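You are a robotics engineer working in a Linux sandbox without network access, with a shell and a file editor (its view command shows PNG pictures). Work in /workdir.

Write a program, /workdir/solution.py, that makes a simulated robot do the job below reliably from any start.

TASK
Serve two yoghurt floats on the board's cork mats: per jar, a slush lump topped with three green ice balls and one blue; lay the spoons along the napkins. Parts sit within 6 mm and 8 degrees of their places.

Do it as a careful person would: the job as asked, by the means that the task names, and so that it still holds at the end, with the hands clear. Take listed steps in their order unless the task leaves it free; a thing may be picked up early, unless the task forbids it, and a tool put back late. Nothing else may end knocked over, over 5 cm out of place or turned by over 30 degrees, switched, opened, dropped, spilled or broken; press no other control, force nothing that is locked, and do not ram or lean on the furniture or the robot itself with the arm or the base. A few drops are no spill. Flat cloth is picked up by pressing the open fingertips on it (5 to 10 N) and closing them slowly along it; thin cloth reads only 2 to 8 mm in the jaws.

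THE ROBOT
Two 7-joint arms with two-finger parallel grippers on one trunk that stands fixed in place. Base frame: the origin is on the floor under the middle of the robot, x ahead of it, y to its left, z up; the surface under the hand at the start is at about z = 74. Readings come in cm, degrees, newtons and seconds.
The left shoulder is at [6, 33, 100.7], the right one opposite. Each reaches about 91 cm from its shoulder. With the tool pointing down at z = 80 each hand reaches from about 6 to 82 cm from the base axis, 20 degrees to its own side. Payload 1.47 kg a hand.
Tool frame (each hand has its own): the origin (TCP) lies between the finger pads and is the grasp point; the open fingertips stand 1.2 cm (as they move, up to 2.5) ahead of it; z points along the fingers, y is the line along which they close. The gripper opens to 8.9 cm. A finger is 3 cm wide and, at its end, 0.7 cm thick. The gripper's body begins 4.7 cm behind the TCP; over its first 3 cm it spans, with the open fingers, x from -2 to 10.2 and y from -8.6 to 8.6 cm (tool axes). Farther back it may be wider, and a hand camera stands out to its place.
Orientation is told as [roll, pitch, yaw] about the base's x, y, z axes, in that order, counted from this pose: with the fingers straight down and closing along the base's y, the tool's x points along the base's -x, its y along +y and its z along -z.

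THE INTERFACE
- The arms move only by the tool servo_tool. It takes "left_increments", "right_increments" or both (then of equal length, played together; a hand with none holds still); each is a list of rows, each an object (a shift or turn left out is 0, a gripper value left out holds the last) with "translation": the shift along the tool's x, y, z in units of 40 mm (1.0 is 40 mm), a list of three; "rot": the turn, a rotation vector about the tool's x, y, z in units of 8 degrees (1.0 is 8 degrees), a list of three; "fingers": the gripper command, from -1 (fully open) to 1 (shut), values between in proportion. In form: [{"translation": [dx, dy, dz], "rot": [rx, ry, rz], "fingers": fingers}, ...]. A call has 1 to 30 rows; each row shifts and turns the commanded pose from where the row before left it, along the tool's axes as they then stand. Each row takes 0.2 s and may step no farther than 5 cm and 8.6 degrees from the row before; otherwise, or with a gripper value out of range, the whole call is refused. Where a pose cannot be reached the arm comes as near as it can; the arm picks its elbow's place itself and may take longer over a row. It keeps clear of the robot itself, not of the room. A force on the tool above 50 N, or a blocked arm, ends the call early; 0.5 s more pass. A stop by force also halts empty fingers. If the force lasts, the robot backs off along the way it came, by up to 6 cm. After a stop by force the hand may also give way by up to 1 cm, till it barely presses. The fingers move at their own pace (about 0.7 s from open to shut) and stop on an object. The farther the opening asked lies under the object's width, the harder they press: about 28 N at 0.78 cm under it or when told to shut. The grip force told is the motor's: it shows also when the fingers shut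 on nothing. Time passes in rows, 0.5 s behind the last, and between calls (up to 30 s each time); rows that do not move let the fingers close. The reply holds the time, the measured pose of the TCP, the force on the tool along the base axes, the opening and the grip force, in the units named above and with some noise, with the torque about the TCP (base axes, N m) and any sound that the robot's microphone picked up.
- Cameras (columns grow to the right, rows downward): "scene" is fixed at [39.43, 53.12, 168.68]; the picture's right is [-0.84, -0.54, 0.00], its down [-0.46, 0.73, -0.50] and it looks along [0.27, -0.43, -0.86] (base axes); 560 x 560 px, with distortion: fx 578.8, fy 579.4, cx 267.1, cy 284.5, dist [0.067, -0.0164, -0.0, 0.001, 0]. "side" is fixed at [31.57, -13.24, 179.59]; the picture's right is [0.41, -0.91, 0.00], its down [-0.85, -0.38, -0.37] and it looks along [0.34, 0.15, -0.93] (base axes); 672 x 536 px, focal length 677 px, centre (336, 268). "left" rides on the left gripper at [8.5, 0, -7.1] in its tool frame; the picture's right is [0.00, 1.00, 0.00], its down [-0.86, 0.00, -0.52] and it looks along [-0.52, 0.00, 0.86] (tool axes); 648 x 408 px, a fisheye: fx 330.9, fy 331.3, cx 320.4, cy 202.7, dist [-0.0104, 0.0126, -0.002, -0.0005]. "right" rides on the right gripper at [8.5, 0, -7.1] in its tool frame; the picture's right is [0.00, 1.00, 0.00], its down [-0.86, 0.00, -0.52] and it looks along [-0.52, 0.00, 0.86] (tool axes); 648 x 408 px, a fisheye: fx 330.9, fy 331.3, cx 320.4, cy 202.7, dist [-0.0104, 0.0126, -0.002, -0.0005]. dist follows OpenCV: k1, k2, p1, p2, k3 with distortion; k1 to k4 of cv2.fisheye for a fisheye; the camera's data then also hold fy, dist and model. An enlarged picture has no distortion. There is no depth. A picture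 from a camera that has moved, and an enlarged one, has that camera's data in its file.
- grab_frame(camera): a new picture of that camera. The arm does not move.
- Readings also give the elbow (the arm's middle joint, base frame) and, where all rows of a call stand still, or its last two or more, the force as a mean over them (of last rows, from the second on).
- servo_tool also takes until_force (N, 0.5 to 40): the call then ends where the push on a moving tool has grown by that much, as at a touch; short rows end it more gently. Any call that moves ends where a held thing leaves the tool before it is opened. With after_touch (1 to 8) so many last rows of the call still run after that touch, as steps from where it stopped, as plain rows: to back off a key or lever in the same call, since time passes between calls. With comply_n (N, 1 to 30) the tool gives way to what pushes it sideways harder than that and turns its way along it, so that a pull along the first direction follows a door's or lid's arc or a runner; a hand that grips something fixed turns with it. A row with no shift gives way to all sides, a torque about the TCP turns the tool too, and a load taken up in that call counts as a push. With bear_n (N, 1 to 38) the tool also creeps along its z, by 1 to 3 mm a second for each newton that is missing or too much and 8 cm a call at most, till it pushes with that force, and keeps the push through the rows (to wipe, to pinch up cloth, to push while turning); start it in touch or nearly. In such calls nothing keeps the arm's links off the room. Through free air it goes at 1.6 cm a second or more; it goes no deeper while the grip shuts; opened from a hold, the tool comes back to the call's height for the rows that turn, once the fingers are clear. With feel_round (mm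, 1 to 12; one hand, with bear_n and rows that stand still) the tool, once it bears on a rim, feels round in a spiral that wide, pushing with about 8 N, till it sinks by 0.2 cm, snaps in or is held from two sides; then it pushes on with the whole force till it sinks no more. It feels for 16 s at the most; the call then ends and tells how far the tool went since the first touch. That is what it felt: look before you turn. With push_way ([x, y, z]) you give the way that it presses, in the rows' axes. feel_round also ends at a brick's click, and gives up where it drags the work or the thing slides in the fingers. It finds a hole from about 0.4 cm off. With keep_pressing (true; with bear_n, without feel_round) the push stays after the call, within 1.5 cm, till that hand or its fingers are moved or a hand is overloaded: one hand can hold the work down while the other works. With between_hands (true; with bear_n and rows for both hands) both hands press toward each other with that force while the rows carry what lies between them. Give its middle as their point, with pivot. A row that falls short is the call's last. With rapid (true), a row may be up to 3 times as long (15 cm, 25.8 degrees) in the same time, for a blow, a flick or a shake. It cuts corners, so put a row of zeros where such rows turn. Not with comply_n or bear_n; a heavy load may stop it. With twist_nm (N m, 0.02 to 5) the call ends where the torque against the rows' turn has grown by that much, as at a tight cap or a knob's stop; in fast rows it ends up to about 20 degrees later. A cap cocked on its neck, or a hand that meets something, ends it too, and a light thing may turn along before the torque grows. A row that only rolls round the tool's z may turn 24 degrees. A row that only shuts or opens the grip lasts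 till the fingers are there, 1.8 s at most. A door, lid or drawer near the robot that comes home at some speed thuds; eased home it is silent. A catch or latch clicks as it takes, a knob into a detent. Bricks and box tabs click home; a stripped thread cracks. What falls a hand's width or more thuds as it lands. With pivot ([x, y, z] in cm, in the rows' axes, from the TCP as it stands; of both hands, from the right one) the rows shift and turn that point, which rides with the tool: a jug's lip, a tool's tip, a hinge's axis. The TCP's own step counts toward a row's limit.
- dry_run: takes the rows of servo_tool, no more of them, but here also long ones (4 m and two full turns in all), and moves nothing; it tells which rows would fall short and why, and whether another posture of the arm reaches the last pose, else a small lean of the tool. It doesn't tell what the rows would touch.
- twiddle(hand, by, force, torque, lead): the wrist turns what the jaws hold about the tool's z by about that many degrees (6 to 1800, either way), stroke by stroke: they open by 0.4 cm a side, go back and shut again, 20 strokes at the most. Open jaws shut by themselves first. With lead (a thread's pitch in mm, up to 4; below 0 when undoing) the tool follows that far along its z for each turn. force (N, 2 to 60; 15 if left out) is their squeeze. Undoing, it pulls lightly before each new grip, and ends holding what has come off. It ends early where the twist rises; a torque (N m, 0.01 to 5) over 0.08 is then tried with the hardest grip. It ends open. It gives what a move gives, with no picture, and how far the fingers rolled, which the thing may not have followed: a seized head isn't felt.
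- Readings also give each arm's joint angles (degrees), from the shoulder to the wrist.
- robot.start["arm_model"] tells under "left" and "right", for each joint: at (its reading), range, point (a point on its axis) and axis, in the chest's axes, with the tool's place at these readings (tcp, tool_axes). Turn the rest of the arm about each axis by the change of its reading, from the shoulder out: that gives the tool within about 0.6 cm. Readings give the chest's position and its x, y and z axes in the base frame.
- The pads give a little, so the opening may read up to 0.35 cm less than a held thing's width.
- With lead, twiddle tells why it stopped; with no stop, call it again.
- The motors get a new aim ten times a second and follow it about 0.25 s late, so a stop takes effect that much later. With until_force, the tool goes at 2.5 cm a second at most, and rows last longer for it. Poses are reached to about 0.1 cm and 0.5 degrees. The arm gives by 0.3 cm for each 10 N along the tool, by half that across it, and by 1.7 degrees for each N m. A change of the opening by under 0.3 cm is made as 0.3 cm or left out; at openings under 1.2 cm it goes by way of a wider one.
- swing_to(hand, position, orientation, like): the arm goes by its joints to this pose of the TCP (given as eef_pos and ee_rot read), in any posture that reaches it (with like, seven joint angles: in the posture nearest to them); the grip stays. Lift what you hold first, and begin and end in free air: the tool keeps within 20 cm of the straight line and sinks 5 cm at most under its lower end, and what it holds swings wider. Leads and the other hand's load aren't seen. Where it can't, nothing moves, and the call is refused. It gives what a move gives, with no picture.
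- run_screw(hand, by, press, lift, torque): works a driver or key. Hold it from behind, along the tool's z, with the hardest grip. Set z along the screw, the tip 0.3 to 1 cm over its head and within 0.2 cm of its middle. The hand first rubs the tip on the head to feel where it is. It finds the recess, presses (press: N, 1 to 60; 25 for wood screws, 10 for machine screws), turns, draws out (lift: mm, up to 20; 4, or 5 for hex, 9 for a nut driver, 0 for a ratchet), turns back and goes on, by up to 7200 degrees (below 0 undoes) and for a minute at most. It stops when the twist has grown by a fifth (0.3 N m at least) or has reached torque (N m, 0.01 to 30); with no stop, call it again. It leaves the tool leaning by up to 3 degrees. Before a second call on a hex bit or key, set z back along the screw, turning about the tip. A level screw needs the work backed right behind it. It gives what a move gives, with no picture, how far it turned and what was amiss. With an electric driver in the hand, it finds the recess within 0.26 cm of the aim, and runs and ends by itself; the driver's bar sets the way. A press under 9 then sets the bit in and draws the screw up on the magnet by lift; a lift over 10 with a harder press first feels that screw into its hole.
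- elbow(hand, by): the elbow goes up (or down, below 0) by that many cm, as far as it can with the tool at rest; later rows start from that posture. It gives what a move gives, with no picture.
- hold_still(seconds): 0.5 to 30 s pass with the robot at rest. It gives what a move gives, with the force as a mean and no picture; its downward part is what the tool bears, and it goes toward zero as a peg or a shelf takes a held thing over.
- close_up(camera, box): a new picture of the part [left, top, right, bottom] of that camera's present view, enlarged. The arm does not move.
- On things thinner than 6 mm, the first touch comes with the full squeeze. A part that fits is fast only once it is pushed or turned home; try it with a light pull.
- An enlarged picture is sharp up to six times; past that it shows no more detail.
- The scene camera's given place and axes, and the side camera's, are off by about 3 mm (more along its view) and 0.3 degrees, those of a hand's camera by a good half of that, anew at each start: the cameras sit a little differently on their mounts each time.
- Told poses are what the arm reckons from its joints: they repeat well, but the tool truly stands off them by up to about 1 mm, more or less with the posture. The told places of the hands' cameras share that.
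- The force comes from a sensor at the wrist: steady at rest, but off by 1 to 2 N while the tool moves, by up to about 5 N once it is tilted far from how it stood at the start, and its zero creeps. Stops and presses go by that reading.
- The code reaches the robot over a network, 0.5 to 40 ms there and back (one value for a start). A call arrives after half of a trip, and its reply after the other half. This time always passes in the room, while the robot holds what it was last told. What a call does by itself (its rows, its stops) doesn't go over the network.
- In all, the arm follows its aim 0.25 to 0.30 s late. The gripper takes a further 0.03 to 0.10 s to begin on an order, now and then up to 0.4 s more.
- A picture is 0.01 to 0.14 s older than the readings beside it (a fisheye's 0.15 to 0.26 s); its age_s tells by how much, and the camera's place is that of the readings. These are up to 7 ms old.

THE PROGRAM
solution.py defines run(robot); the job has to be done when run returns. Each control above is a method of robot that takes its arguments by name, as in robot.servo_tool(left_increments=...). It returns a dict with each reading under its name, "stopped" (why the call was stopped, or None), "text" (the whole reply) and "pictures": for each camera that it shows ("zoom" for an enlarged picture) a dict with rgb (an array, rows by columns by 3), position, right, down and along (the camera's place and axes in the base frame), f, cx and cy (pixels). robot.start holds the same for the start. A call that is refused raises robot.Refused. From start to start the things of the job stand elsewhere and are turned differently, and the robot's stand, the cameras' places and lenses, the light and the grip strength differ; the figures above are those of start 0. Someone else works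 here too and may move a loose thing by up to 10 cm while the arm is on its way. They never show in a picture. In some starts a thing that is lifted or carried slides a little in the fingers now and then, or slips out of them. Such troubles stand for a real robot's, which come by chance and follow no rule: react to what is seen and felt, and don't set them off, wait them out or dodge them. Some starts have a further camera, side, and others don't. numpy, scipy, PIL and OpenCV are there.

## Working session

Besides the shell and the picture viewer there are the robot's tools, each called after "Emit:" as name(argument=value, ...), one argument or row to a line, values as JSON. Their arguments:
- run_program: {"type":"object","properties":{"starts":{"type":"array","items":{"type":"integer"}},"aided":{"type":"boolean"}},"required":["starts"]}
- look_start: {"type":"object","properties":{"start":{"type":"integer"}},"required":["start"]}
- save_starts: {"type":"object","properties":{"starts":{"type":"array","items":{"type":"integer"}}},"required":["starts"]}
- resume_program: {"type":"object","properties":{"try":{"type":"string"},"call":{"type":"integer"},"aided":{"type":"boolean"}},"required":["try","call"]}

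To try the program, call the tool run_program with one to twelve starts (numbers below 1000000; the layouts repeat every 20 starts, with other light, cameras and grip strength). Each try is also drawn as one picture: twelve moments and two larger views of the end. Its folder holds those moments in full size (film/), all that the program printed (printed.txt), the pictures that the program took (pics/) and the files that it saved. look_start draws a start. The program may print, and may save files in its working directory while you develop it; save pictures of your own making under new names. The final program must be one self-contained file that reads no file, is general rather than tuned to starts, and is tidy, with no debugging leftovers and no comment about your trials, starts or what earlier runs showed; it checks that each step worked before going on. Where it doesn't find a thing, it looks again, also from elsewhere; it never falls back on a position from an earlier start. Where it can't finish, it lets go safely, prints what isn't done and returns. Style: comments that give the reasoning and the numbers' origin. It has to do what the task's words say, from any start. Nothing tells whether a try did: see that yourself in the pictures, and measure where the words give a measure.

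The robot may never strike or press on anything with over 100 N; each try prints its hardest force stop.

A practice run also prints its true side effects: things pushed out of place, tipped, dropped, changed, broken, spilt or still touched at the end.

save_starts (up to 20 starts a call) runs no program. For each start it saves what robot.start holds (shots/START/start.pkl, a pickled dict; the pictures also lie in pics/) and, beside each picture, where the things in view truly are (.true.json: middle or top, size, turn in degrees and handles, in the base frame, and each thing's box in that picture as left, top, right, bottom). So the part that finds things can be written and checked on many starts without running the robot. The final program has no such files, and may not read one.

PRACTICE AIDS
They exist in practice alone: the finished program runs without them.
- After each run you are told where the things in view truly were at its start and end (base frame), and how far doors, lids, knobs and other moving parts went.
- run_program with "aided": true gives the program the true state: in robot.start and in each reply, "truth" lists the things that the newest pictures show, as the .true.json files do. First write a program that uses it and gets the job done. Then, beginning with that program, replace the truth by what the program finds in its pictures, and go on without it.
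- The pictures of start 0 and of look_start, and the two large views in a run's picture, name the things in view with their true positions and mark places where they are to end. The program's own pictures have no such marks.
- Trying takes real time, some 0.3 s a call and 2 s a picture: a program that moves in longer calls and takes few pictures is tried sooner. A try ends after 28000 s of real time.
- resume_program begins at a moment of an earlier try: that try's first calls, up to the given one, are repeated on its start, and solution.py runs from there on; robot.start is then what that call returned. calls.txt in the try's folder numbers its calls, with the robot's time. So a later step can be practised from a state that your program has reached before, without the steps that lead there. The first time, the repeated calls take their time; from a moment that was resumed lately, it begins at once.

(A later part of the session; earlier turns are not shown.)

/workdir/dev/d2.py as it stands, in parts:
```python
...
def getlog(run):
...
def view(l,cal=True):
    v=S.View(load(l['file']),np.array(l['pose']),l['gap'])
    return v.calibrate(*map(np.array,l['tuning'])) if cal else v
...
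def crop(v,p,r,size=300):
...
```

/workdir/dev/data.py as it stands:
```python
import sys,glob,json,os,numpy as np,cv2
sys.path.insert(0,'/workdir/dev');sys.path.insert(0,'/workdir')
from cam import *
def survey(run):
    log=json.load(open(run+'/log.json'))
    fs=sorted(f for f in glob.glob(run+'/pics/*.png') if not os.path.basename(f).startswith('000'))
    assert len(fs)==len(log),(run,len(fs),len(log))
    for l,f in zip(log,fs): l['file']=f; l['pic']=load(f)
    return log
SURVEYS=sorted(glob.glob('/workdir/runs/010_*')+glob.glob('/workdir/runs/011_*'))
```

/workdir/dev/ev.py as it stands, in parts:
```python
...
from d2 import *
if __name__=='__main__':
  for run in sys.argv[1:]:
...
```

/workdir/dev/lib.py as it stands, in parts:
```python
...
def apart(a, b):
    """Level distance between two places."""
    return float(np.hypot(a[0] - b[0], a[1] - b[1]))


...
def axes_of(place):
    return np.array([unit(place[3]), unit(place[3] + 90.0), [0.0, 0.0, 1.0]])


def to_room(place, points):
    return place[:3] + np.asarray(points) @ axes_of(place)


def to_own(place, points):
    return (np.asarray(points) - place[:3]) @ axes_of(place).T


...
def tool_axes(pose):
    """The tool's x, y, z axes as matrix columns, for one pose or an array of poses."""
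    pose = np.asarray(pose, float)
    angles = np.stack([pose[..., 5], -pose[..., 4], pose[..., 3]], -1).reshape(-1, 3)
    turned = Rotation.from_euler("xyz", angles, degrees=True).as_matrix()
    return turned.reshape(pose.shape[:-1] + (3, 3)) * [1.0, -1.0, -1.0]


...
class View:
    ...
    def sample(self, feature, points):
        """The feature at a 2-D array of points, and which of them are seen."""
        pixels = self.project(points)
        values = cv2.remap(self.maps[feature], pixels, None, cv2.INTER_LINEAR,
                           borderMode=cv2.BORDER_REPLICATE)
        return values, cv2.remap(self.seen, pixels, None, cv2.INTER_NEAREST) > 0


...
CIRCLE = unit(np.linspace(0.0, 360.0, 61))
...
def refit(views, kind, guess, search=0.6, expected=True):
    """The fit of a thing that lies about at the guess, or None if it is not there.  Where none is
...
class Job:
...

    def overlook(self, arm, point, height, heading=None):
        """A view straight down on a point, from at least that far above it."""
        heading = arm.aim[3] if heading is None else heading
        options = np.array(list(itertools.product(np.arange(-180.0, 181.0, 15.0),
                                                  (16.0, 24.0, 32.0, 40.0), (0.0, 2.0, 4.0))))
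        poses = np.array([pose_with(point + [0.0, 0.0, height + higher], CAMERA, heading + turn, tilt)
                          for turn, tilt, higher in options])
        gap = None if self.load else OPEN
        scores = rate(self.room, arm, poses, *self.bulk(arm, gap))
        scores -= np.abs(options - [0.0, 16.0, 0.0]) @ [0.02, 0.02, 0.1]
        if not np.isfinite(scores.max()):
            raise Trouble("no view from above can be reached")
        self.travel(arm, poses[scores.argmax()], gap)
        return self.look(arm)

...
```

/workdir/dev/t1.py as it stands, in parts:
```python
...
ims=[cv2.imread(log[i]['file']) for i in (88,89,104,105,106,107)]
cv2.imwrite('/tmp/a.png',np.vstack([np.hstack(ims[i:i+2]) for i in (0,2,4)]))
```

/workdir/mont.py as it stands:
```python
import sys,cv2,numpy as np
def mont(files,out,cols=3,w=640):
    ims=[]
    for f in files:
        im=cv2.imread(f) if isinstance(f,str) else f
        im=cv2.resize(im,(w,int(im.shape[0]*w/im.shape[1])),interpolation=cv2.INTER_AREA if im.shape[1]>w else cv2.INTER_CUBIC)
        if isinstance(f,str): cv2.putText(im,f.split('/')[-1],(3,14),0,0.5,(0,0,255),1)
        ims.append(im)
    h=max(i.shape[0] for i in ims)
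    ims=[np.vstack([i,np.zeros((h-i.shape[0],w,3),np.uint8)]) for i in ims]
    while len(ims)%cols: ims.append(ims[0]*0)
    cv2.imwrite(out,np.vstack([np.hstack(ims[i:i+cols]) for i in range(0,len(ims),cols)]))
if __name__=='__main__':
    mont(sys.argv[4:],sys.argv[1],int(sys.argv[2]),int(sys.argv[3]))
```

Emit:
run_program(
  starts=[20,21,22,23,24,25,26,27,28,29,30,31],
  aided=true,
)

```text
start 20: the program ran to its end; ended at 176 s after 114 calls; force stops 0; side effects: none; picture: runs/038_start20/film.png
truly, at the start (base frame, cm): serving board middle [72.7, 3.4, 74.9], turned 95.0 degrees; glass jar middle [70.4, 43.0, 78.6], turned -114.0 degrees; slush lump middle [56.8, 40.8, 75.7], turned -79.0 degrees; float spoon middle [76.9, -18.6, 76.1], turned -97.0 degrees; green ice ball middle [54.2, 3.0, 75.2], turned 37.0 degrees; green ice ball middle [52.5, -37.7, 75.2], turned 174.0 degrees; green ice ball middle [57.3, -3.5, 75.2], turned 18.0 degrees; blue ice ball middle [52.1, -6.5, 75.2], turned -139.0 degrees; glass jar middle [55.7, 18.6, 78.6], turned -150.0 degrees; slush lump middle [58.3, 33.0, 75.7], turned -79.0 degrees; float spoon middle [76.2, -23.8, 76.1], turned -97.0 degrees; green ice ball middle [59.5, 7.4, 75.2], turned 148.0 degrees; green ice ball middle [59.8, -10.2, 75.2], turned 175.0 degrees; green ice ball middle [66.6, -39.6, 75.2], turned -160.0 degrees; blue ice ball middle [40.4, -5.1, 75.2], turned -157.0 degrees; slush dish middle [57.6, 36.9, 74.4], turned -79.0 degrees
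truly, at the end (base frame, cm): serving board middle [72.7, 3.4, 74.9], turned 95.0 degrees; glass jar middle [70.4, 43.0, 78.6], turned -114.0 degrees; slush lump middle [56.8, 40.8, 75.7], turned -79.0 degrees; float spoon middle [76.1, -18.6, 76.1], turned -97.0 degrees; green ice ball middle [54.2, 3.0, 75.2], turned 37.0 degrees; green ice ball middle [52.5, -37.7, 75.2], turned 174.0 degrees; green ice ball middle [57.3, -3.5, 75.2], turned 18.0 degrees; blue ice ball middle [52.1, -6.5, 75.2], turned -139.0 degrees; glass jar middle [55.7, 18.6, 78.6], turned -150.0 degrees; slush lump middle [58.3, 33.0, 75.7], turned -79.0 degrees; float spoon middle [55.1, -17.5, 75.3], turned -51.0 degrees; green ice ball middle [59.5, 7.4, 75.2], turned 148.0 degrees; green ice ball middle [59.8, -10.2, 75.2], turned 175.0 degrees; green ice ball middle [66.6, -39.6, 75.2], turned -160.0 degrees; blue ice ball middle [40.4, -5.1, 75.2], turned -157.0 degrees; ice ball mould middle [60.5, -24.0, 74.4], turned -90.0 degrees

start 21: the program ran to its end; ended at 168 s after 113 calls; force stops 0; side effects: none; picture: runs/038_start21/film.png
truly, at the start (base frame, cm): serving board middle [55.6, 6.2, 74.9], turned -85.0 degrees; glass jar middle [70.2, 34.4, 78.6], turned 3.0 degrees; slush lump middle [52.7, 38.7, 75.7], turned -94.0 degrees; float spoon middle [80.7, -15.7, 76.1], turned -92.0 degrees; green ice ball middle [64.8, -33.3, 75.2], turned -31.0 degrees; green ice ball middle [71.1, -4.5, 75.2], turned -13.0 degrees; green ice ball middle [67.4, -25.3, 75.2], turned 138.0 degrees; blue ice ball middle [42.5, -10.8, 75.2], turned 172.0 degrees; glass jar middle [72.3, 20.5, 78.6], turned 60.0 degrees; slush lump middle [52.1, 30.7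, 75.7], turned -94.0 degrees; float spoon middle [80.5, -20.9, 76.1], turned -92.0 degrees; green ice ball middle [70.4, 4.5, 75.2], turned -37.0 degrees; green ice ball middle [69.7, -11.7, 75.2], turned 26.0 degrees; green ice ball middle [70.1, -16.8, 75.2], turned -82.0 degrees; blue ice ball middle [77.5, -35.0, 75.2], turned -4.0 degrees; slush dish middle [52.4, 34.7, 74.4], turned -94.0 degrees
truly, at the end (base frame, cm): serving board middle [55.6, 6.2, 74.9], turned -85.0 degrees; glass jar middle [70.2, 34.4, 78.6], turned 3.0 degrees; slush lump middle [52.7, 38.7, 75.7], turned -94.0 degrees; float spoon middle [80.6, -15.8, 76.1], turned -92.0 degrees; green ice ball middle [64.8, -33.3, 75.2], turned -31.0 degrees; green ice ball middle [71.1, -4.5, 75.2], turned -13.0 degrees; green ice ball middle [67.4, -25.3, 75.2], turned 138.0 degrees; blue ice ball middle [42.5, -10.8, 75.2], turned 172.0 degrees; glass jar middle [72.3, 20.5, 78.6], turned 60.0 degrees; slush lump middle [52.1, 30.7, 75.7], turned -94.0 degrees; float spoon middle [80.4, -21.0, 76.1], turned -92.0 degrees; green ice ball middle [70.4, 4.5, 75.2], turned -37.0 degrees; green ice ball middle [69.7, -11.7, 75.2], turned 26.0 degrees; green ice ball middle [70.1, -16.8, 75.2], turned -82.0 degrees; blue ice ball middle [77.5, -35.0, 75.2], turned -4.0 degrees; spoon rest middle [78.2, -18.3, 75.1], turned -92.0 degrees

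start 22: the program ran to its end; ended at 166 s after 114 calls; force stops 0; side effects: none; picture: runs/038_start22/film.png
truly, at the start (base frame, cm): serving board middle [65.3, 1.7, 74.9], turned -178.0 degrees; glass jar middle [61.3, 22.7, 78.6], turned -52.0 degrees; slush lump middle [37.6, 32.0, 75.7], turned -77.0 degrees; float spoon middle [75.5, -23.3, 76.1], turned -91.0 degrees; green ice ball middle [77.5, -10.4, 75.2], turned 55.0 degrees; green ice ball middle [69.7, -9.8, 75.2], turned 2.0 degrees; green ice ball middle [45.1, -33.2, 75.2], turned 90.0 degrees; blue ice ball middle [44.3, -4.3, 75.2], turned 120.0 degrees; glass jar middle [74.4, 24.4, 78.6], turned -44.0 degrees; slush lump middle [39.4, 24.3, 75.7], turned -77.0 degrees; float spoon middle [75.3, -28.5, 76.1], turned -91.0 degrees; green ice ball middle [46.1, -8.8, 75.2], turned -169.0 degrees; green ice ball middle [39.4, 10.9, 75.2], turned 152.0 degrees; green ice ball middle [41.2, -19.3, 75.2], turned -64.0 degrees; blue ice ball middle [62.8, -11.1, 75.2], turned 61.0 degrees; ice ball mould middle [55.5, -24.0, 74.4], turned -90.0 degrees
truly, at the end (base frame, cm): serving board middle [65.3, 1.7, 74.9], turned -178.0 degrees; glass jar middle [61.3, 22.7, 78.6], turned -52.0 degrees; slush lump middle [37.6, 32.0, 75.7], turned -77.0 degrees; float spoon middle [73.4, -19.7, 74.7], turned 76.0 degrees; green ice ball middle [77.5, -10.4, 75.2], turned 55.0 degrees; green ice ball middle [69.7, -9.8, 75.2], turned 2.0 degrees; green ice ball middle [45.1, -33.2, 75.2], turned 90.0 degrees; blue ice ball middle [44.3, -4.3, 75.2], turned 120.0 degrees; glass jar middle [74.4, 24.4, 78.6], turned -44.0 degrees; slush lump middle [39.4, 24.3, 75.7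], turned -77.0 degrees; float spoon middle [75.1, -28.5, 76.1], turned -91.0 degrees; green ice ball middle [46.1, -8.8, 75.2], turned -169.0 degrees; green ice ball middle [39.4, 10.9, 75.2], turned 152.0 degrees; green ice ball middle [41.2, -19.3, 75.2], turned -64.0 degrees; blue ice ball middle [62.8, -11.1, 75.2], turned 61.0 degrees; spoon rest middle [73.0, -25.8, 75.1], turned -91.0 degrees

start 23: the program ran to its end; ended at 162 s after 113 calls; force stops 0; side effects: none; picture: runs/038_start23/film.png
truly, at the start (base frame, cm): serving board middle [59.8, 4.4, 74.9], turned -92.0 degrees; glass jar middle [60.1, 30.2, 78.6], turned -101.0 degrees; slush lump middle [43.6, 30.7, 75.7], turned -95.0 degrees; float spoon middle [73.1, -20.2, 76.1], turned -104.0 degrees; green ice ball middle [41.2, -13.8, 75.2], turned -170.0 degrees; green ice ball middle [34.8, -18.7, 75.2], turned -136.0 degrees; green ice ball middle [83.4, -5.8, 75.2], turned 91.0 degrees; blue ice ball middle [40.3, -36.3, 75.2], turned 58.0 degrees; glass jar middle [76.8, 26.4, 78.6], turned -22.0 degrees; slush lump middle [42.9, 22.7, 75.7], turned -95.0 degrees; float spoon middle [71.8, -25.2, 76.1], turned -104.0 degrees; green ice ball middle [70.5, -4.4, 75.2], turned -51.0 degrees; green ice ball middle [42.2, 7.1, 75.2], turned 115.0 degrees; green ice ball middle [73.2, 14.6, 75.2], turned -105.0 degrees; blue ice ball middle [75.6, -7.7, 75.2], turned -71.0 degrees; slush dish middle [43.2, 26.7, 74.4], turned -95.0 degrees
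truly, at the end (base frame, cm): serving board middle [54.6, 4.0, 74.9], turned -92.0 degrees; glass jar middle [60.1, 30.2, 78.6], turned -101.0 degrees; slush lump middle [43.6, 30.7, 75.7], turned -95.0 degrees; float spoon middle [61.2, -14.0, 74.5], turned 79.0 degrees; green ice ball middle [41.2, -13.8, 75.2], turned -170.0 degrees; green ice ball middle [34.8, -18.7, 75.2], turned -136.0 degrees; green ice ball middle [83.4, -5.8, 75.2], turned 91.0 degrees; blue ice ball middle [40.3, -36.3, 75.2], turned 58.0 degrees; glass jar middle [76.8, 26.4, 78.6], turned -22.0 degrees; slush lump middle [42.9, 22.7, 75.7], turned -95.0 degrees; float spoon middle [71.8, -25.2, 76.1], turned -104.0 degrees; green ice ball middle [70.5, -4.4, 75.2], turned -51.0 degrees; green ice ball middle [42.2, 7.1, 75.2], turned 115.0 degrees; green ice ball middle [73.2, 14.6, 75.2], turned -105.0 degrees; blue ice ball middle [75.6, -7.7, 75.2], turned -71.0 degrees; spoon rest middle [70.1, -22.1, 75.1], turned -104.0 degrees

start 24: the program ran to its end; ended at 167 s after 114 calls; force stops 0; side effects: none; picture: runs/038_start24/film.png
truly, at the start (base frame, cm): serving board middle [62.7, -0.4, 74.9], turned -3.0 degrees; glass jar middle [83.6, 37.1, 78.6], turned -130.0 degrees; slush lump middle [66.5, 35.9, 75.7], turned -98.0 degrees; float spoon middle [75.3, -20.5, 76.1], turned -87.0 degrees; green ice ball middle [54.3, -11.9, 75.2], turned 166.0 degrees; green ice ball middle [78.0, -11.7, 75.2], turned 133.0 degrees; green ice ball middle [55.8, -41.9, 75.2], turned 132.0 degrees; blue ice ball middle [47.7, -31.1, 75.2], turned 34.0 degrees; glass jar middle [78.9, 17.9, 78.6], turned -110.0 degrees; slush lump middle [65.4,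 28.0, 75.7], turned -98.0 degrees; float spoon middle [75.6, -25.7, 76.1], turned -87.0 degrees; green ice ball middle [43.6, -22.3, 75.2], turned -130.0 degrees; green ice ball middle [40.4, -11.9, 75.2], turned -21.0 degrees; green ice ball middle [83.5, -33.4, 75.2], turned -52.0 degrees; blue ice ball middle [49.3, -25.2, 75.2], turned 14.0 degrees; ice ball mould middle [60.5, -24.0, 74.4], turned -90.0 degrees
truly, at the end (base frame, cm): serving board middle [62.7, -0.4, 74.9], turned -3.0 degrees; glass jar middle [83.6, 37.1, 78.6], turned -130.0 degrees; slush lump middle [66.5, 35.9, 75.7], turned -98.0 degrees; float spoon middle [75.0, -20.5, 76.1], turned -86.0 degrees; green ice ball middle [54.3, -11.9, 75.2], turned 166.0 degrees; green ice ball middle [78.0, -11.7, 75.2], turned 133.0 degrees; green ice ball middle [55.8, -41.9, 75.2], turned 132.0 degrees; blue ice ball middle [47.7, -31.1, 75.2], turned 34.0 degrees; glass jar middle [78.9, 17.9, 78.6], turned -110.0 degrees; slush lump middle [65.4, 28.0, 75.7], turned -98.0 degrees; float spoon middle [75.7, -25.7, 76.1], turned -87.0 degrees; green ice ball middle [43.6, -22.3, 75.2], turned -130.0 degrees; green ice ball middle [40.4, -11.9, 75.2], turned -21.0 degrees; green ice ball middle [83.5, -33.4, 75.2], turned -52.0 degrees; blue ice ball middle [49.3, -25.2, 75.2], turned 14.0 degrees; spoon rest middle [73.0, -23.3, 75.1], turned -87.0 degrees

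start 25: the program ran to its end; ended at 188 s after 127 calls; force stops 0; side effects: none; picture: runs/038_start25/film.png
truly, at the start (base frame, cm): serving board middle [58.0, 5.0, 74.9], turned -90.0 degrees; glass jar middle [76.2, 30.7, 78.6], turned 118.0 degrees; slush lump middle [51.0, 37.1, 75.7], turned -96.0 degrees; float spoon middle [73.9, -23.3, 76.1], turned -95.0 degrees; green ice ball middle [70.8, 2.6, 75.2], turned 158.0 degrees; green ice ball middle [78.9, -33.7, 75.2], turned 3.0 degrees; green ice ball middle [45.5, -1.5, 75.2], turned -21.0 degrees; blue ice ball middle [58.3, -38.3, 75.2], turned -29.0 degrees; glass jar middle [45.3, 9.3, 78.6], turned -179.0 degrees; slush lump middle [50.3, 29.2, 75.7], turned -96.0 degrees; float spoon middle [73.5, -28.4, 76.1], turned -95.0 degrees; green ice ball middle [42.6, -30.6, 75.2], turned -173.0 degrees; green ice ball middle [36.1, -21.4, 75.2], turned 99.0 degrees; green ice ball middle [42.1, -11.4, 75.2], turned -114.0 degrees; blue ice ball middle [35.7, -27.1, 75.2], turned -95.0 degrees; slush dish middle [50.7, 33.1, 74.4], turned -96.0 degrees
truly, at the end (base frame, cm): serving board middle [58.0, 5.0, 74.9], turned -90.0 degrees; glass jar middle [76.2, 30.7, 78.6], turned 118.0 degrees; slush lump middle [51.0, 37.1, 75.7], turned -96.0 degrees; float spoon middle [58.2, -7.8, 76.2], turned -90.0 degrees; green ice ball middle [70.8, 2.6, 75.2], turned 158.0 degrees; green ice ball middle [78.9, -33.7, 75.2], turned 3.0 degrees; green ice ball middle [45.5, -1.5, 75.2], turned -21.0 degrees; blue ice ball middle [58.3, -38.3, 75.2], turned -29.0 degrees; glass jar middle [45.3, 9.3, 78.6], turned -179.0 degrees; slush lump middle [50.3, 29.2, 75.7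], turned -96.0 degrees; float spoon middle [63.0, -3.5, 76.1], turned -93.0 degrees; green ice ball middle [42.6, -30.6, 75.2], turned -173.0 degrees; green ice ball middle [36.1, -21.4, 75.2], turned 99.0 degrees; green ice ball middle [42.1, -11.4, 75.2], turned -114.0 degrees; blue ice ball middle [35.7, -27.1, 75.2], turned -95.0 degrees; ice ball mould middle [55.5, -24.0, 74.4], turned -90.0 degrees

start 26: the program ran to its end; ended at 180 s after 120 calls; force stops 0; side effects: none; picture: runs/038_start26/film.png
truly, at the start (base frame, cm): serving board middle [43.5, 2.9, 74.9], turned 10.0 degrees; glass jar middle [57.3, 42.0, 78.6], turned -148.0 degrees; slush lump middle [58.8, 28.7, 75.7], turned -54.0 degrees; float spoon middle [70.8, -23.1, 76.1], turned -81.0 degrees; green ice ball middle [66.9, -8.2, 75.2], turned -153.0 degrees; green ice ball middle [51.1, -11.8, 75.2], turned 31.0 degrees; green ice ball middle [33.7, -27.9, 75.2], turned -101.0 degrees; blue ice ball middle [48.9, -42.2, 75.2], turned 130.0 degrees; glass jar middle [75.9, 15.7, 78.6], turned 85.0 degrees; slush lump middle [63.5, 22.2, 75.7], turned -54.0 degrees; float spoon middle [71.7, -28.2, 76.1], turned -81.0 degrees; green ice ball middle [44.5, -21.5, 75.2], turned -67.0 degrees; green ice ball middle [51.4, -31.1, 75.7], turned -2.0 degrees; green ice ball middle [73.7, -14.5, 75.2], turned -89.0 degrees; blue ice ball middle [61.1, -46.7, 75.2], turned -144.0 degrees; ice ball mould middle [53.7, -28.8, 74.4], turned -86.0 degrees
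truly, at the end (base frame, cm): serving board middle [43.5, 2.9, 74.9], turned 10.0 degrees; glass jar middle [57.3, 42.0, 78.6], turned -148.0 degrees; slush lump middle [58.8, 28.7, 75.7], turned -54.0 degrees; float spoon middle [66.2, -18.5, 74.9], turned 175.0 degrees; green ice ball middle [66.9, -8.2, 75.2], turned -153.0 degrees; green ice ball middle [51.1, -11.8, 75.2], turned 31.0 degrees; green ice ball middle [33.7, -27.9, 75.2], turned -101.0 degrees; blue ice ball middle [48.9, -42.2, 75.2], turned 130.0 degrees; glass jar middle [75.9, 15.7, 78.6], turned 85.0 degrees; slush lump middle [63.5, 22.2, 75.7], turned -54.0 degrees; float spoon middle [56.2, 5.3, 76.2], turned 10.0 degrees; green ice ball middle [44.5, -21.5, 75.2], turned -67.0 degrees; green ice ball middle [51.4, -31.1, 75.7], turned -2.0 degrees; green ice ball middle [73.7, -14.5, 75.2], turned -89.0 degrees; blue ice ball middle [61.1, -46.7, 75.2], turned -144.0 degrees; slush dish middle [61.1, 25.5, 74.4], turned -54.0 degrees

start 27: the program ran to its end; ended at 171 s after 114 calls; force stops 0; side effects: none; picture: runs/038_start27/film.png
truly, at the start (base frame, cm): serving board middle [58.0, 10.0, 74.9], turned -90.0 degrees; glass jar middle [75.1, 45.6, 78.6], turned 17.0 degrees; slush lump middle [52.0, 44.0, 75.7], turned -80.0 degrees; float spoon middle [73.7, -20.1, 76.1], turned -98.0 degrees; green ice ball middle [47.2, -3.9, 75.2], turned -84.0 degrees; green ice ball middle [47.2, 19.7, 75.2], turned 46.0 degrees; green ice ball middle [42.7, -33.6, 75.2], turned -124.0 degrees; blue ice ball middle [44.6, -11.0, 75.2], turned -85.0 degrees; glass jar middle [72.2, 11.3, 78.6], turned -56.0 degrees; slush lump middle [53.4, 36.1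, 75.7], turned -80.0 degrees; float spoon middle [73.0, -25.2, 76.1], turned -98.0 degrees; green ice ball middle [76.0, 2.3, 75.2], turned -157.0 degrees; green ice ball middle [44.6, -28.4, 75.2], turned 172.0 degrees; green ice ball middle [63.9, -34.3, 75.2], turned -8.0 degrees; blue ice ball middle [70.5, -1.0, 75.2], turned 173.0 degrees; ice ball mould middle [55.5, -19.0, 74.4], turned -90.0 degrees
truly, at the end (base frame, cm): serving board middle [58.0, 10.0, 74.9], turned -90.0 degrees; glass jar middle [75.1, 45.6, 78.6], turned 17.0 degrees; slush lump middle [52.0, 44.0, 75.7], turned -80.0 degrees; float spoon middle [71.4, -14.2, 74.5], turned 82.0 degrees; green ice ball middle [47.2, -3.9, 75.2], turned -84.0 degrees; green ice ball middle [47.2, 19.7, 75.2], turned 46.0 degrees; green ice ball middle [42.7, -33.6, 75.2], turned -124.0 degrees; blue ice ball middle [44.6, -11.0, 75.2], turned -85.0 degrees; glass jar middle [72.2, 11.3, 78.6], turned -56.0 degrees; slush lump middle [53.4, 36.1, 75.7], turned -80.0 degrees; float spoon middle [70.3, -12.1, 74.5], turned 90.0 degrees; green ice ball middle [76.0, 2.3, 75.2], turned -157.0 degrees; green ice ball middle [44.6, -28.4, 75.2], turned 172.0 degrees; green ice ball middle [63.9, -34.3, 75.2], turned -8.0 degrees; blue ice ball middle [70.5, -1.0, 75.2], turned 173.0 degrees; spoon rest middle [70.9, -22.3, 75.1], turned -98.0 degrees

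start 28: the program ran to its end; ended at 145 s after 104 calls; force stops 0; side effects: none; picture: runs/038_start28/film.png
truly, at the start (base frame, cm): serving board middle [58.0, -5.0, 74.9], turned -90.0 degrees; glass jar middle [69.2, 38.9, 78.6], turned -95.0 degrees; slush lump middle [55.0, 31.1, 75.7], turned -117.0 degrees; float spoon middle [70.1, -30.6, 76.1], turned -86.0 degrees; green ice ball middle [72.7, -43.7, 75.2], turned 72.0 degrees; green ice ball middle [34.9, -34.6, 75.2], turned -172.0 degrees; green ice ball middle [37.7, -3.8, 75.2], turned 130.0 degrees; blue ice ball middle [77.3, -8.9, 75.2], turned 167.0 degrees; glass jar middle [72.9, 11.5, 78.6], turned 125.0 degrees; slush lump middle [51.4, 23.9, 75.7], turned -117.0 degrees; float spoon middle [70.5, -35.7, 76.1], turned -86.0 degrees; green ice ball middle [45.3, -9.9, 75.2], turned -115.0 degrees; green ice ball middle [42.5, -34.1, 75.2], turned 149.0 degrees; green ice ball middle [43.9, -26.4, 75.2], turned 55.0 degrees; blue ice ball middle [73.2, -15.2, 75.2], turned 142.0 degrees; ice ball mould middle [55.5, -34.0, 74.4], turned -90.0 degrees
truly, at the end (base frame, cm): serving board middle [58.0, -5.0, 74.9], turned -90.0 degrees; glass jar middle [69.2, 38.9, 78.6], turned -95.0 degrees; slush lump middle [55.0, 31.1, 75.7], turned -117.0 degrees; float spoon middle [68.4, -26.6, 76.3], turned -87.0 degrees; green ice ball middle [72.7, -43.7, 75.2], turned 72.0 degrees; green ice ball middle [34.9, -34.6, 75.2], turned -172.0 degrees; green ice ball middle [37.7, -3.8, 75.2], turned 130.0 degrees; blue ice ball middle [77.3, -8.9, 75.2], turned 167.0 degrees; glass jar middle [72.9, 11.5, 78.6], turned 125.0 degrees; slush lump middle [51.4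, 23.9, 75.7], turned -117.0 degrees; float spoon middle [68.9, -32.2, 76.1], turned -87.0 degrees; green ice ball middle [45.3, -9.9, 75.2], turned -115.0 degrees; green ice ball middle [42.5, -34.1, 75.2], turned 149.0 degrees; green ice ball middle [43.9, -26.4, 75.2], turned 55.0 degrees; blue ice ball middle [73.2, -15.2, 75.2], turned 142.0 degrees; spoon rest middle [66.3, -29.7, 75.1], turned -87.0 degrees

start 29: the program ran to its end; ended at 169 s after 114 calls; force stops 0; side effects: none; picture: runs/038_start29/film.png
truly, at the start (base frame, cm): serving board middle [61.5, -1.6, 74.9], turned -97.0 degrees; glass jar middle [82.7, 17.2, 78.6], turned 86.0 degrees; slush lump middle [56.2, 30.4, 75.7], turned -125.0 degrees; float spoon middle [71.4, -26.4, 76.1], turned -87.0 degrees; green ice ball middle [39.4, -9.7, 75.2], turned -155.0 degrees; green ice ball middle [50.0, -44.8, 75.2], turned -50.0 degrees; green ice ball middle [31.0, -21.4, 75.2], turned 159.0 degrees; blue ice ball middle [49.7, 7.0, 75.2], turned -97.0 degrees; glass jar middle [84.1, 31.7, 78.6], turned 138.0 degrees; slush lump middle [51.7, 23.9, 75.7], turned -125.0 degrees; float spoon middle [71.6, -31.6, 76.1], turned -87.0 degrees; green ice ball middle [44.7, -18.5, 75.2], turned -91.0 degrees; green ice ball middle [76.0, -19.0, 75.2], turned 168.0 degrees; green ice ball middle [59.7, -43.2, 75.2], turned -35.0 degrees; blue ice ball middle [45.7, -34.8, 75.2], turned -89.0 degrees; ice ball mould middle [55.5, -29.0, 74.4], turned -90.0 degrees
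truly, at the end (base frame, cm): serving board middle [61.5, -1.6, 74.9], turned -97.0 degrees; glass jar middle [82.7, 17.2, 78.6], turned 86.0 degrees; slush lump middle [56.2, 30.4, 75.7], turned -125.0 degrees; float spoon middle [67.5, -22.7, 75.3], turned -180.0 degrees; green ice ball middle [39.4, -9.7, 75.2], turned -155.0 degrees; green ice ball middle [50.0, -44.8, 75.2], turned -50.0 degrees; green ice ball middle [31.0, -21.4, 75.2], turned 159.0 degrees; blue ice ball middle [49.7, 7.0, 75.2], turned -97.0 degrees; glass jar middle [84.1, 31.7, 78.6], turned 138.0 degrees; slush lump middle [51.7, 23.9, 75.7], turned -125.0 degrees; float spoon middle [70.9, -29.5, 75.3], turned -87.0 degrees; green ice ball middle [44.7, -18.5, 75.2], turned -91.0 degrees; green ice ball middle [76.0, -19.0, 75.2], turned 168.0 degrees; green ice ball middle [59.7, -43.2, 75.2], turned -35.0 degrees; blue ice ball middle [45.7, -34.8, 75.2], turned -89.0 degrees; spoon rest middle [69.1, -29.2, 75.1], turned -87.0 degrees

start 30: the program ran to its end; ended at 177 s after 114 calls; force stops 0; side effects: none; picture: runs/038_start30/film.png
truly, at the start (base frame, cm): serving board middle [45.7, 7.6, 74.9], turned 162.0 degrees; glass jar middle [64.9, 31.0, 78.6], turned -108.0 degrees; slush lump middle [48.6, 40.3, 75.7], turned -89.0 degrees; float spoon middle [71.0, -20.9, 76.1], turned -108.0 degrees; green ice ball middle [77.7, -9.9, 75.2], turned -34.0 degrees; green ice ball middle [58.8, -7.6, 75.2], turned -159.0 degrees; green ice ball middle [50.6, -39.2, 75.2], turned 55.0 degrees; blue ice ball middle [69.2, -2.5, 75.2], turned 178.0 degrees; glass jar middle [72.3, 15.6, 78.6], turned 160.0 degrees; slush lump middle [48.7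, 32.3, 75.7], turned -89.0 degrees; float spoon middle [69.4, -25.8, 76.1], turned -108.0 degrees; green ice ball middle [49.1, -7.8, 75.2], turned 8.0 degrees; green ice ball middle [72.5, -7.8, 75.2], turned -36.0 degrees; green ice ball middle [78.0, -32.6, 75.2], turned 129.0 degrees; blue ice ball middle [70.5, -14.0, 75.2], turned 167.0 degrees; ice ball mould middle [55.5, -24.0, 74.4], turned -90.0 degrees
truly, at the end (base frame, cm): serving board middle [45.7, 7.6, 74.9], turned 162.0 degrees; glass jar middle [64.9, 31.0, 78.6], turned -108.0 degrees; slush lump middle [48.6, 40.3, 75.7], turned -89.0 degrees; float spoon middle [56.2, -3.7, 76.1], turned 138.0 degrees; green ice ball middle [77.7, -9.9, 75.2], turned -34.0 degrees; green ice ball middle [60.1, -4.7, 75.2], turned 160.0 degrees; green ice ball middle [50.6, -39.2, 75.2], turned 55.0 degrees; blue ice ball middle [69.2, -2.5, 75.2], turned 178.0 degrees; glass jar middle [72.3, 15.6, 78.6], turned 160.0 degrees; slush lump middle [48.7, 32.3, 75.7], turned -89.0 degrees; float spoon middle [69.3, -25.8, 76.1], turned -108.0 degrees; green ice ball middle [49.1, -7.8, 75.2], turned 8.0 degrees; green ice ball middle [72.5, -7.8, 75.2], turned -36.0 degrees; green ice ball middle [78.0, -32.6, 75.2], turned 129.0 degrees; blue ice ball middle [70.5, -14.0, 75.2], turned 167.0 degrees; spoon rest middle [67.9, -22.6, 75.1], turned -108.0 degrees

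start 31: the program ran to its end; ended at 180 s after 116 calls; force stops 0; side effects: none; picture: runs/038_start31/film.png
truly, at the start (base frame, cm): serving board middle [69.4, 17.4, 74.9], turned -84.0 degrees; glass jar middle [52.7, 23.5, 78.6], turned -166.0 degrees; slush lump middle [53.4, 51.0, 75.7], turned -59.0 degrees; float spoon middle [80.8, -5.4, 76.1], turned -75.0 degrees; green ice ball middle [69.1, -3.5, 75.2], turned 161.0 degrees; green ice ball middle [47.1, -22.6, 75.2], turned 86.0 degrees; green ice ball middle [41.4, -27.9, 75.2], turned -56.0 degrees; blue ice ball middle [36.3, -7.7, 75.2], turned 85.0 degrees; glass jar middle [78.3, 53.1, 78.6], turned 116.0 degrees; slush lump middle [57.5, 44.1, 75.7], turned -59.0 degrees; float spoon middle [82.1, -10.4, 76.1], turned -75.0 degrees; green ice ball middle [73.1, -25.4, 75.2], turned 169.0 degrees; green ice ball middle [47.8, 14.2, 75.2], turned 138.0 degrees; green ice ball middle [41.2, 7.5, 75.2], turned 51.0 degrees; blue ice ball middle [49.0, 8.7, 75.2], turned -100.0 degrees
truly, at the end (base frame, cm): serving board middle [69.4, 17.4, 74.9], turned -84.0 degrees; glass jar middle [52.7, 23.5, 78.6], turned -166.0 degrees; slush lump middle [53.4, 51.0, 75.7], turned -59.0 degrees; float spoon middle [77.3, 0.0, 74.5], turned 100.0 degrees; green ice ball middle [69.1, -3.5, 75.2], turned 161.0 degrees; green ice ball middle [47.1, -22.6, 75.2], turned 86.0 degrees; green ice ball middle [41.4, -27.9, 75.2], turned -56.0 degrees; blue ice ball middle [36.3, -7.7, 75.2], turned 85.0 degrees; glass jar middle [78.3, 53.1, 78.6], turned 116.0 degrees; slush lump middle [57.5, 44.1, 75.7], turned -59.0 degrees; float spoon middle [78.6, -11.3, 76.2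], turned -76.0 degrees; green ice ball middle [73.1, -25.4, 75.2], turned 169.0 degrees; green ice ball middle [47.8, 14.2, 75.2], turned 138.0 degrees; green ice ball middle [41.2, 7.5, 75.2], turned 51.0 degrees; blue ice ball middle [49.0, 8.7, 75.2], turned -100.0 degrees; spoon rest middle [79.1, -8.5, 75.1], turned -75.0 degrees
```

```bash
cd /workdir/dev && grep -h -E "SPOON" ../runs/038*/notes.txt | cut -d' ' -f4- | tr '\n' ';'; cat > t2.py <<'E'
from d2 import *
ims=[]
for run in sorted(glob.glob('/workdir/runs/038*')):
    log=getlog(run);seen=set()
    for l in log[16:]:
        if 'overlook' not in l['by'] or 'run' != l['by'][2]: continue
        v=view(l)
        for t in l['truth']:
            if t['name']=='float spoon' and t['tilt']>2 and S.apart(t['centre'],v.eye)<0.6:
                im=crop(v,np.array(t['centre']),8.5,320)[0];cv2.putText(im,f"{run[-2:]} t{t['tilt']} z{t['centre'][2]}",(3,14),0,.5,(0,0,255),1);ims.append(im)
while len(ims)%4: ims.append(ims[0]*0)
cv2.imwrite('/tmp/a.png',np.vstack([np.hstack(ims[i:i+4]) for i in range(0,len(ims),4)]))
E
python t2.py
```

```text
[76.1, -18.6, 76.1] -97.0 0;[55.1, -17.5, 75.3] -51.0 8;[80.6, -15.8, 76.1] -92.0 0;[80.4, -21.0, 76.1] -92.0 0;[73.4, -19.7, 74.7] 76.0 160;[75.1, -28.5, 76.1] -91.0 0;[61.2, -14.0, 74.5] 79.0 180;[71.8, -25.2, 76.1] -104.0 0;[75.0, -20.5, 76.1] -86.0 0;[75.7, -25.7, 76.1] -87.0 0;[58.2, -7.8, 76.2] -90.0 0;[63.0, -3.5, 76.1] -93.0 0;[66.2, -18.5, 74.9] 175.0 90;[56.2, 5.3, 76.2] 10.0 0;[71.4, -14.2, 74.5] 82.0 180;[70.3, -12.1, 74.5] 90.0 180;[68.4, -26.6, 76.3] -87.0 44;[68.9, -32.2, 76.1] -87.0 0;[67.5, -22.7, 75.3] -180.0 90;[70.9, -29.5, 75.3] -87.0 0;[56.2, -3.7, 76.1] 138.0 0;[69.3, -25.8, 76.1] -108.0 0;[77.3, 0.0, 74.5] 100.0 180;[78.6, -11.3, 76.2] -76.0 1;
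```

View /tmp/a.png

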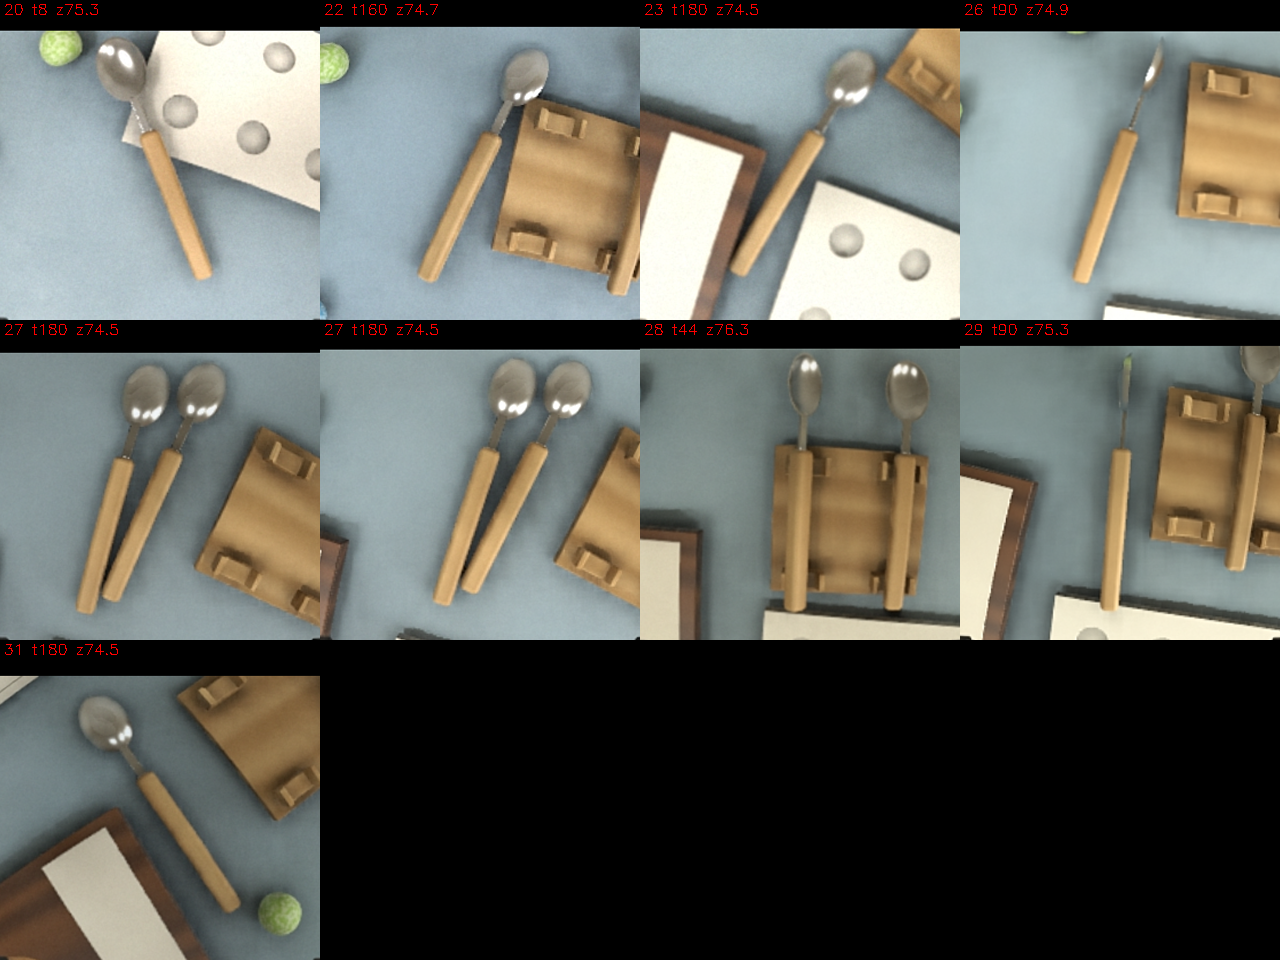

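```bash
cd /workdir/dev && cat > t3.py <<'E'
from d2 import *
def spoon_axes(t):
    y=t['yaw']
    return y+180 if t['tilt']>120 else y
if __name__=='__main__':
  ims=[]
  for run in ('038_start23','038_start31','038_start25','038_start30','038_start26'):
    log=getlog(run);L=[l for l in log[16:] if 'overlook' in l['by'] and l['by'][2]=='run']
    for k in range(0,len(L),3)[:1 if run[-2:]!='25' else 2]:
        t=min([t for t in L[k]['truth'] if t['name']=='float spoon'],key=lambda t:S.apart(t['centre'],view(L[k]).eye))
        if t['tilt']==90: continue
        p=np.r_[t['centre'],spoon_axes(t)]
        for l in L[k:k+3]:
            v=view(l);im=crop(v,S.to_room(p,[0,4.2,0]),3.2,215)[0];cv2.putText(im,f"{run[-2:]} t{t['tilt']} {S.to_own(p,v.eye).round()}",(3,14),0,.45,(0,0,255),1);ims.append(im)
  while len(ims)%6: ims.append(ims[0]*0)
  cv2.imwrite('/tmp/a.png',np.vstack([np.hstack(ims[i:i+6]) for i in range(0,len(ims),6)]))
E
python t3.py
```

```text
(no output)
```

View /tmp/a.png

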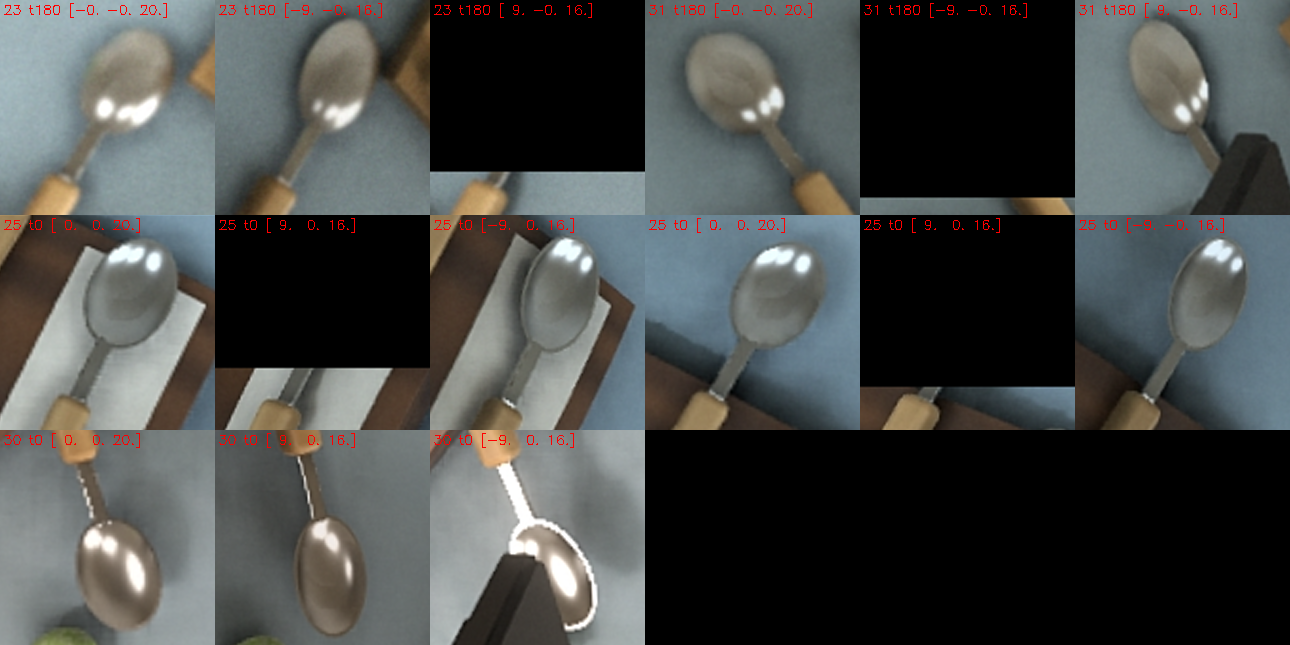

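```bash
cd /workdir/dev && cat > t4.py <<'E'
from d2 import *
from t3 import spoon_axes
import collections
def glint(v,p):
    disc=np.linspace(0.1,0.9,9)[:,None,None]*S.CIRCLE[:-1]
    pts=S.to_room(p,disc*[1.25,1.7,0]+[0,5.2,0])
    light,seen=v.sample('light',pts)
    if seen.mean()<0.99: return None
    w=np.maximum(light-np.median(light),0)**2*np.linalg.norm(disc,axis=2)
    return (w[...,None]*disc).sum((0,1))/w.sum()@S.axes_of(p)
R=collections.defaultdict(list)
for run in sorted(glob.glob('/workdir/runs/0[123]*')):
    try: log=getlog(run)
    except Exception: continue
    for l in log:
        T=[t for t in l.get('truth') or [] if t['name']=='float spoon' and t['tilt'] in (0,1,2,180)]
        if not T or l.get('load') or l['pose'][2]>97: continue
        v=None
        for t in T:
            p=np.r_[t['centre'],spoon_axes(t)];b=S.to_room(p,[0,5.2,0])
            eye=np.array(l['pose'][:3])+S.tool_axes(np.array(l['pose']))@S.CAMERA
            d=(eye-b)[:2]/(eye-b)[2]
            if np.linalg.norm(d)>0.45: continue
            v=v or view(l);f=S.refit([v],'spoon',p)
            if f is None: continue
            g=glint(v,f.place)
            if g is not None: R[run.split('start')[1],t['tilt']>90].append(np.r_[g[:2],d])
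for k,a in R.items():
    a=np.array(a);print(k,len(a),'gx %.2f..%.2f gy %.2f..%.2f | eye x %.2f..%.2f'%(a[:,0].min(),a[:,0].max(),a[:,1].min(),a[:,1].max(),a[:,2].min(),a[:,2].max()))
E
python t4.py
```

```text
('3', False) 10 gx 0.23..0.68 gy 0.21..0.32 | eye x -0.30..0.21
('0', False) 38 gx 0.26..0.55 gy 0.13..0.54 | eye x -0.06..0.26
('1', False) 17 gx 0.53..0.63 gy 0.27..0.40 | eye x -0.25..-0.17
('2', False) 27 gx 0.11..0.67 gy 0.20..0.52 | eye x -0.24..0.35
('4', False) 8 gx 0.38..0.71 gy 0.20..0.28 | eye x -0.33..-0.00
('106', False) 33 gx 0.04..0.73 gy -0.02..0.34 | eye x -0.32..0.39
('127', False) 16 gx 0.42..0.69 gy 0.23..0.40 | eye x -0.27..-0.16
('148', False) 54 gx 0.45..0.69 gy 0.20..0.39 | eye x -0.26..-0.17
('211', False) 16 gx 0.55..0.73 gy 0.14..0.33 | eye x -0.31..-0.17
('232', False) 18 gx 0.51..0.68 gy 0.20..0.32 | eye x -0.28..-0.17
('253', False) 16 gx 0.48..0.66 gy 0.19..0.36 | eye x -0.28..-0.17
('169', False) 18 gx 0.48..0.66 gy 0.25..0.45 | eye x -0.28..-0.16
('169', True) 6 gx -0.53..-0.39 gy -0.37..-0.31 | eye x -0.22..-0.15
('190', False) 16 gx 0.06..0.60 gy 0.08..0.58 | eye x -0.30..0.41
('274', False) 13 gx -0.01..0.71 gy -0.01..0.32 | eye x -0.30..0.36
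('295', False) 13 gx 0.04..0.68 gy -0.01..0.34 | eye x -0.26..0.35
('316', False) 20 gx 0.21..0.52 gy 0.15..0.46 | eye x -0.06..0.30
('358', False) 19 gx 0.35..0.72 gy 0.15..0.37 | eye x -0.26..0.19
('379', False) 17 gx 0.13..0.64 gy 0.23..0.40 | eye x -0.39..0.31
('400', False) 18 gx 0.21..0.49 gy 0.08..0.58 | eye x -0.07..0.27
('421', False) 15 gx 0.39..0.66 gy 0.18..0.35 | eye x -0.27..-0.17
('20', False) 6 gx 0.43..0.68 gy 0.22..0.40 | eye x -0.26..0.03
('21', False) 12 gx 0.55..0.71 gy 0.26..0.40 | eye x -0.32..-0.09
('22', False) 9 gx 0.42..0.67 gy 0.26..0.51 | eye x -0.26..0.05
('23', False) 8 gx 0.32..0.61 gy 0.26..0.44 | eye x -0.26..0.12
('23', True) 2 gx -0.47..-0.22 gy -0.26..-0.19 | eye x -0.26..0.44
('24', False) 13 gx 0.34..0.70 gy 0.21..0.53 | eye x -0.35..0.05
('25', False) 8 gx 0.43..0.66 gy 0.24..0.40 | eye x -0.26..0.02
('26', False) 5 gx 0.31..0.61 gy 0.18..0.28 | eye x -0.03..0.05
('27', False) 4 gx 0.40..0.49 gy 0.33..0.39 | eye x -0.02..0.03
('27', True) 5 gx -0.55..-0.31 gy -0.30..-0.26 | eye x -0.31..0.18
('28', False) 7 gx 0.41..0.70 gy 0.21..0.52 | eye x -0.28..0.10
('29', False) 10 gx 0.37..0.67 gy 0.28..0.58 | eye x -0.26..0.06
('30', False) 2 gx 0.28..0.62 gy 0.15..0.24 | eye x -0.25..0.17
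('31', False) 9 gx 0.50..0.69 gy 0.21..0.31 | eye x -0.33..-0.04
('31', True) 1 gx -0.48..-0.48 gy -0.40..-0.40 | eye x -0.26..-0.26
```

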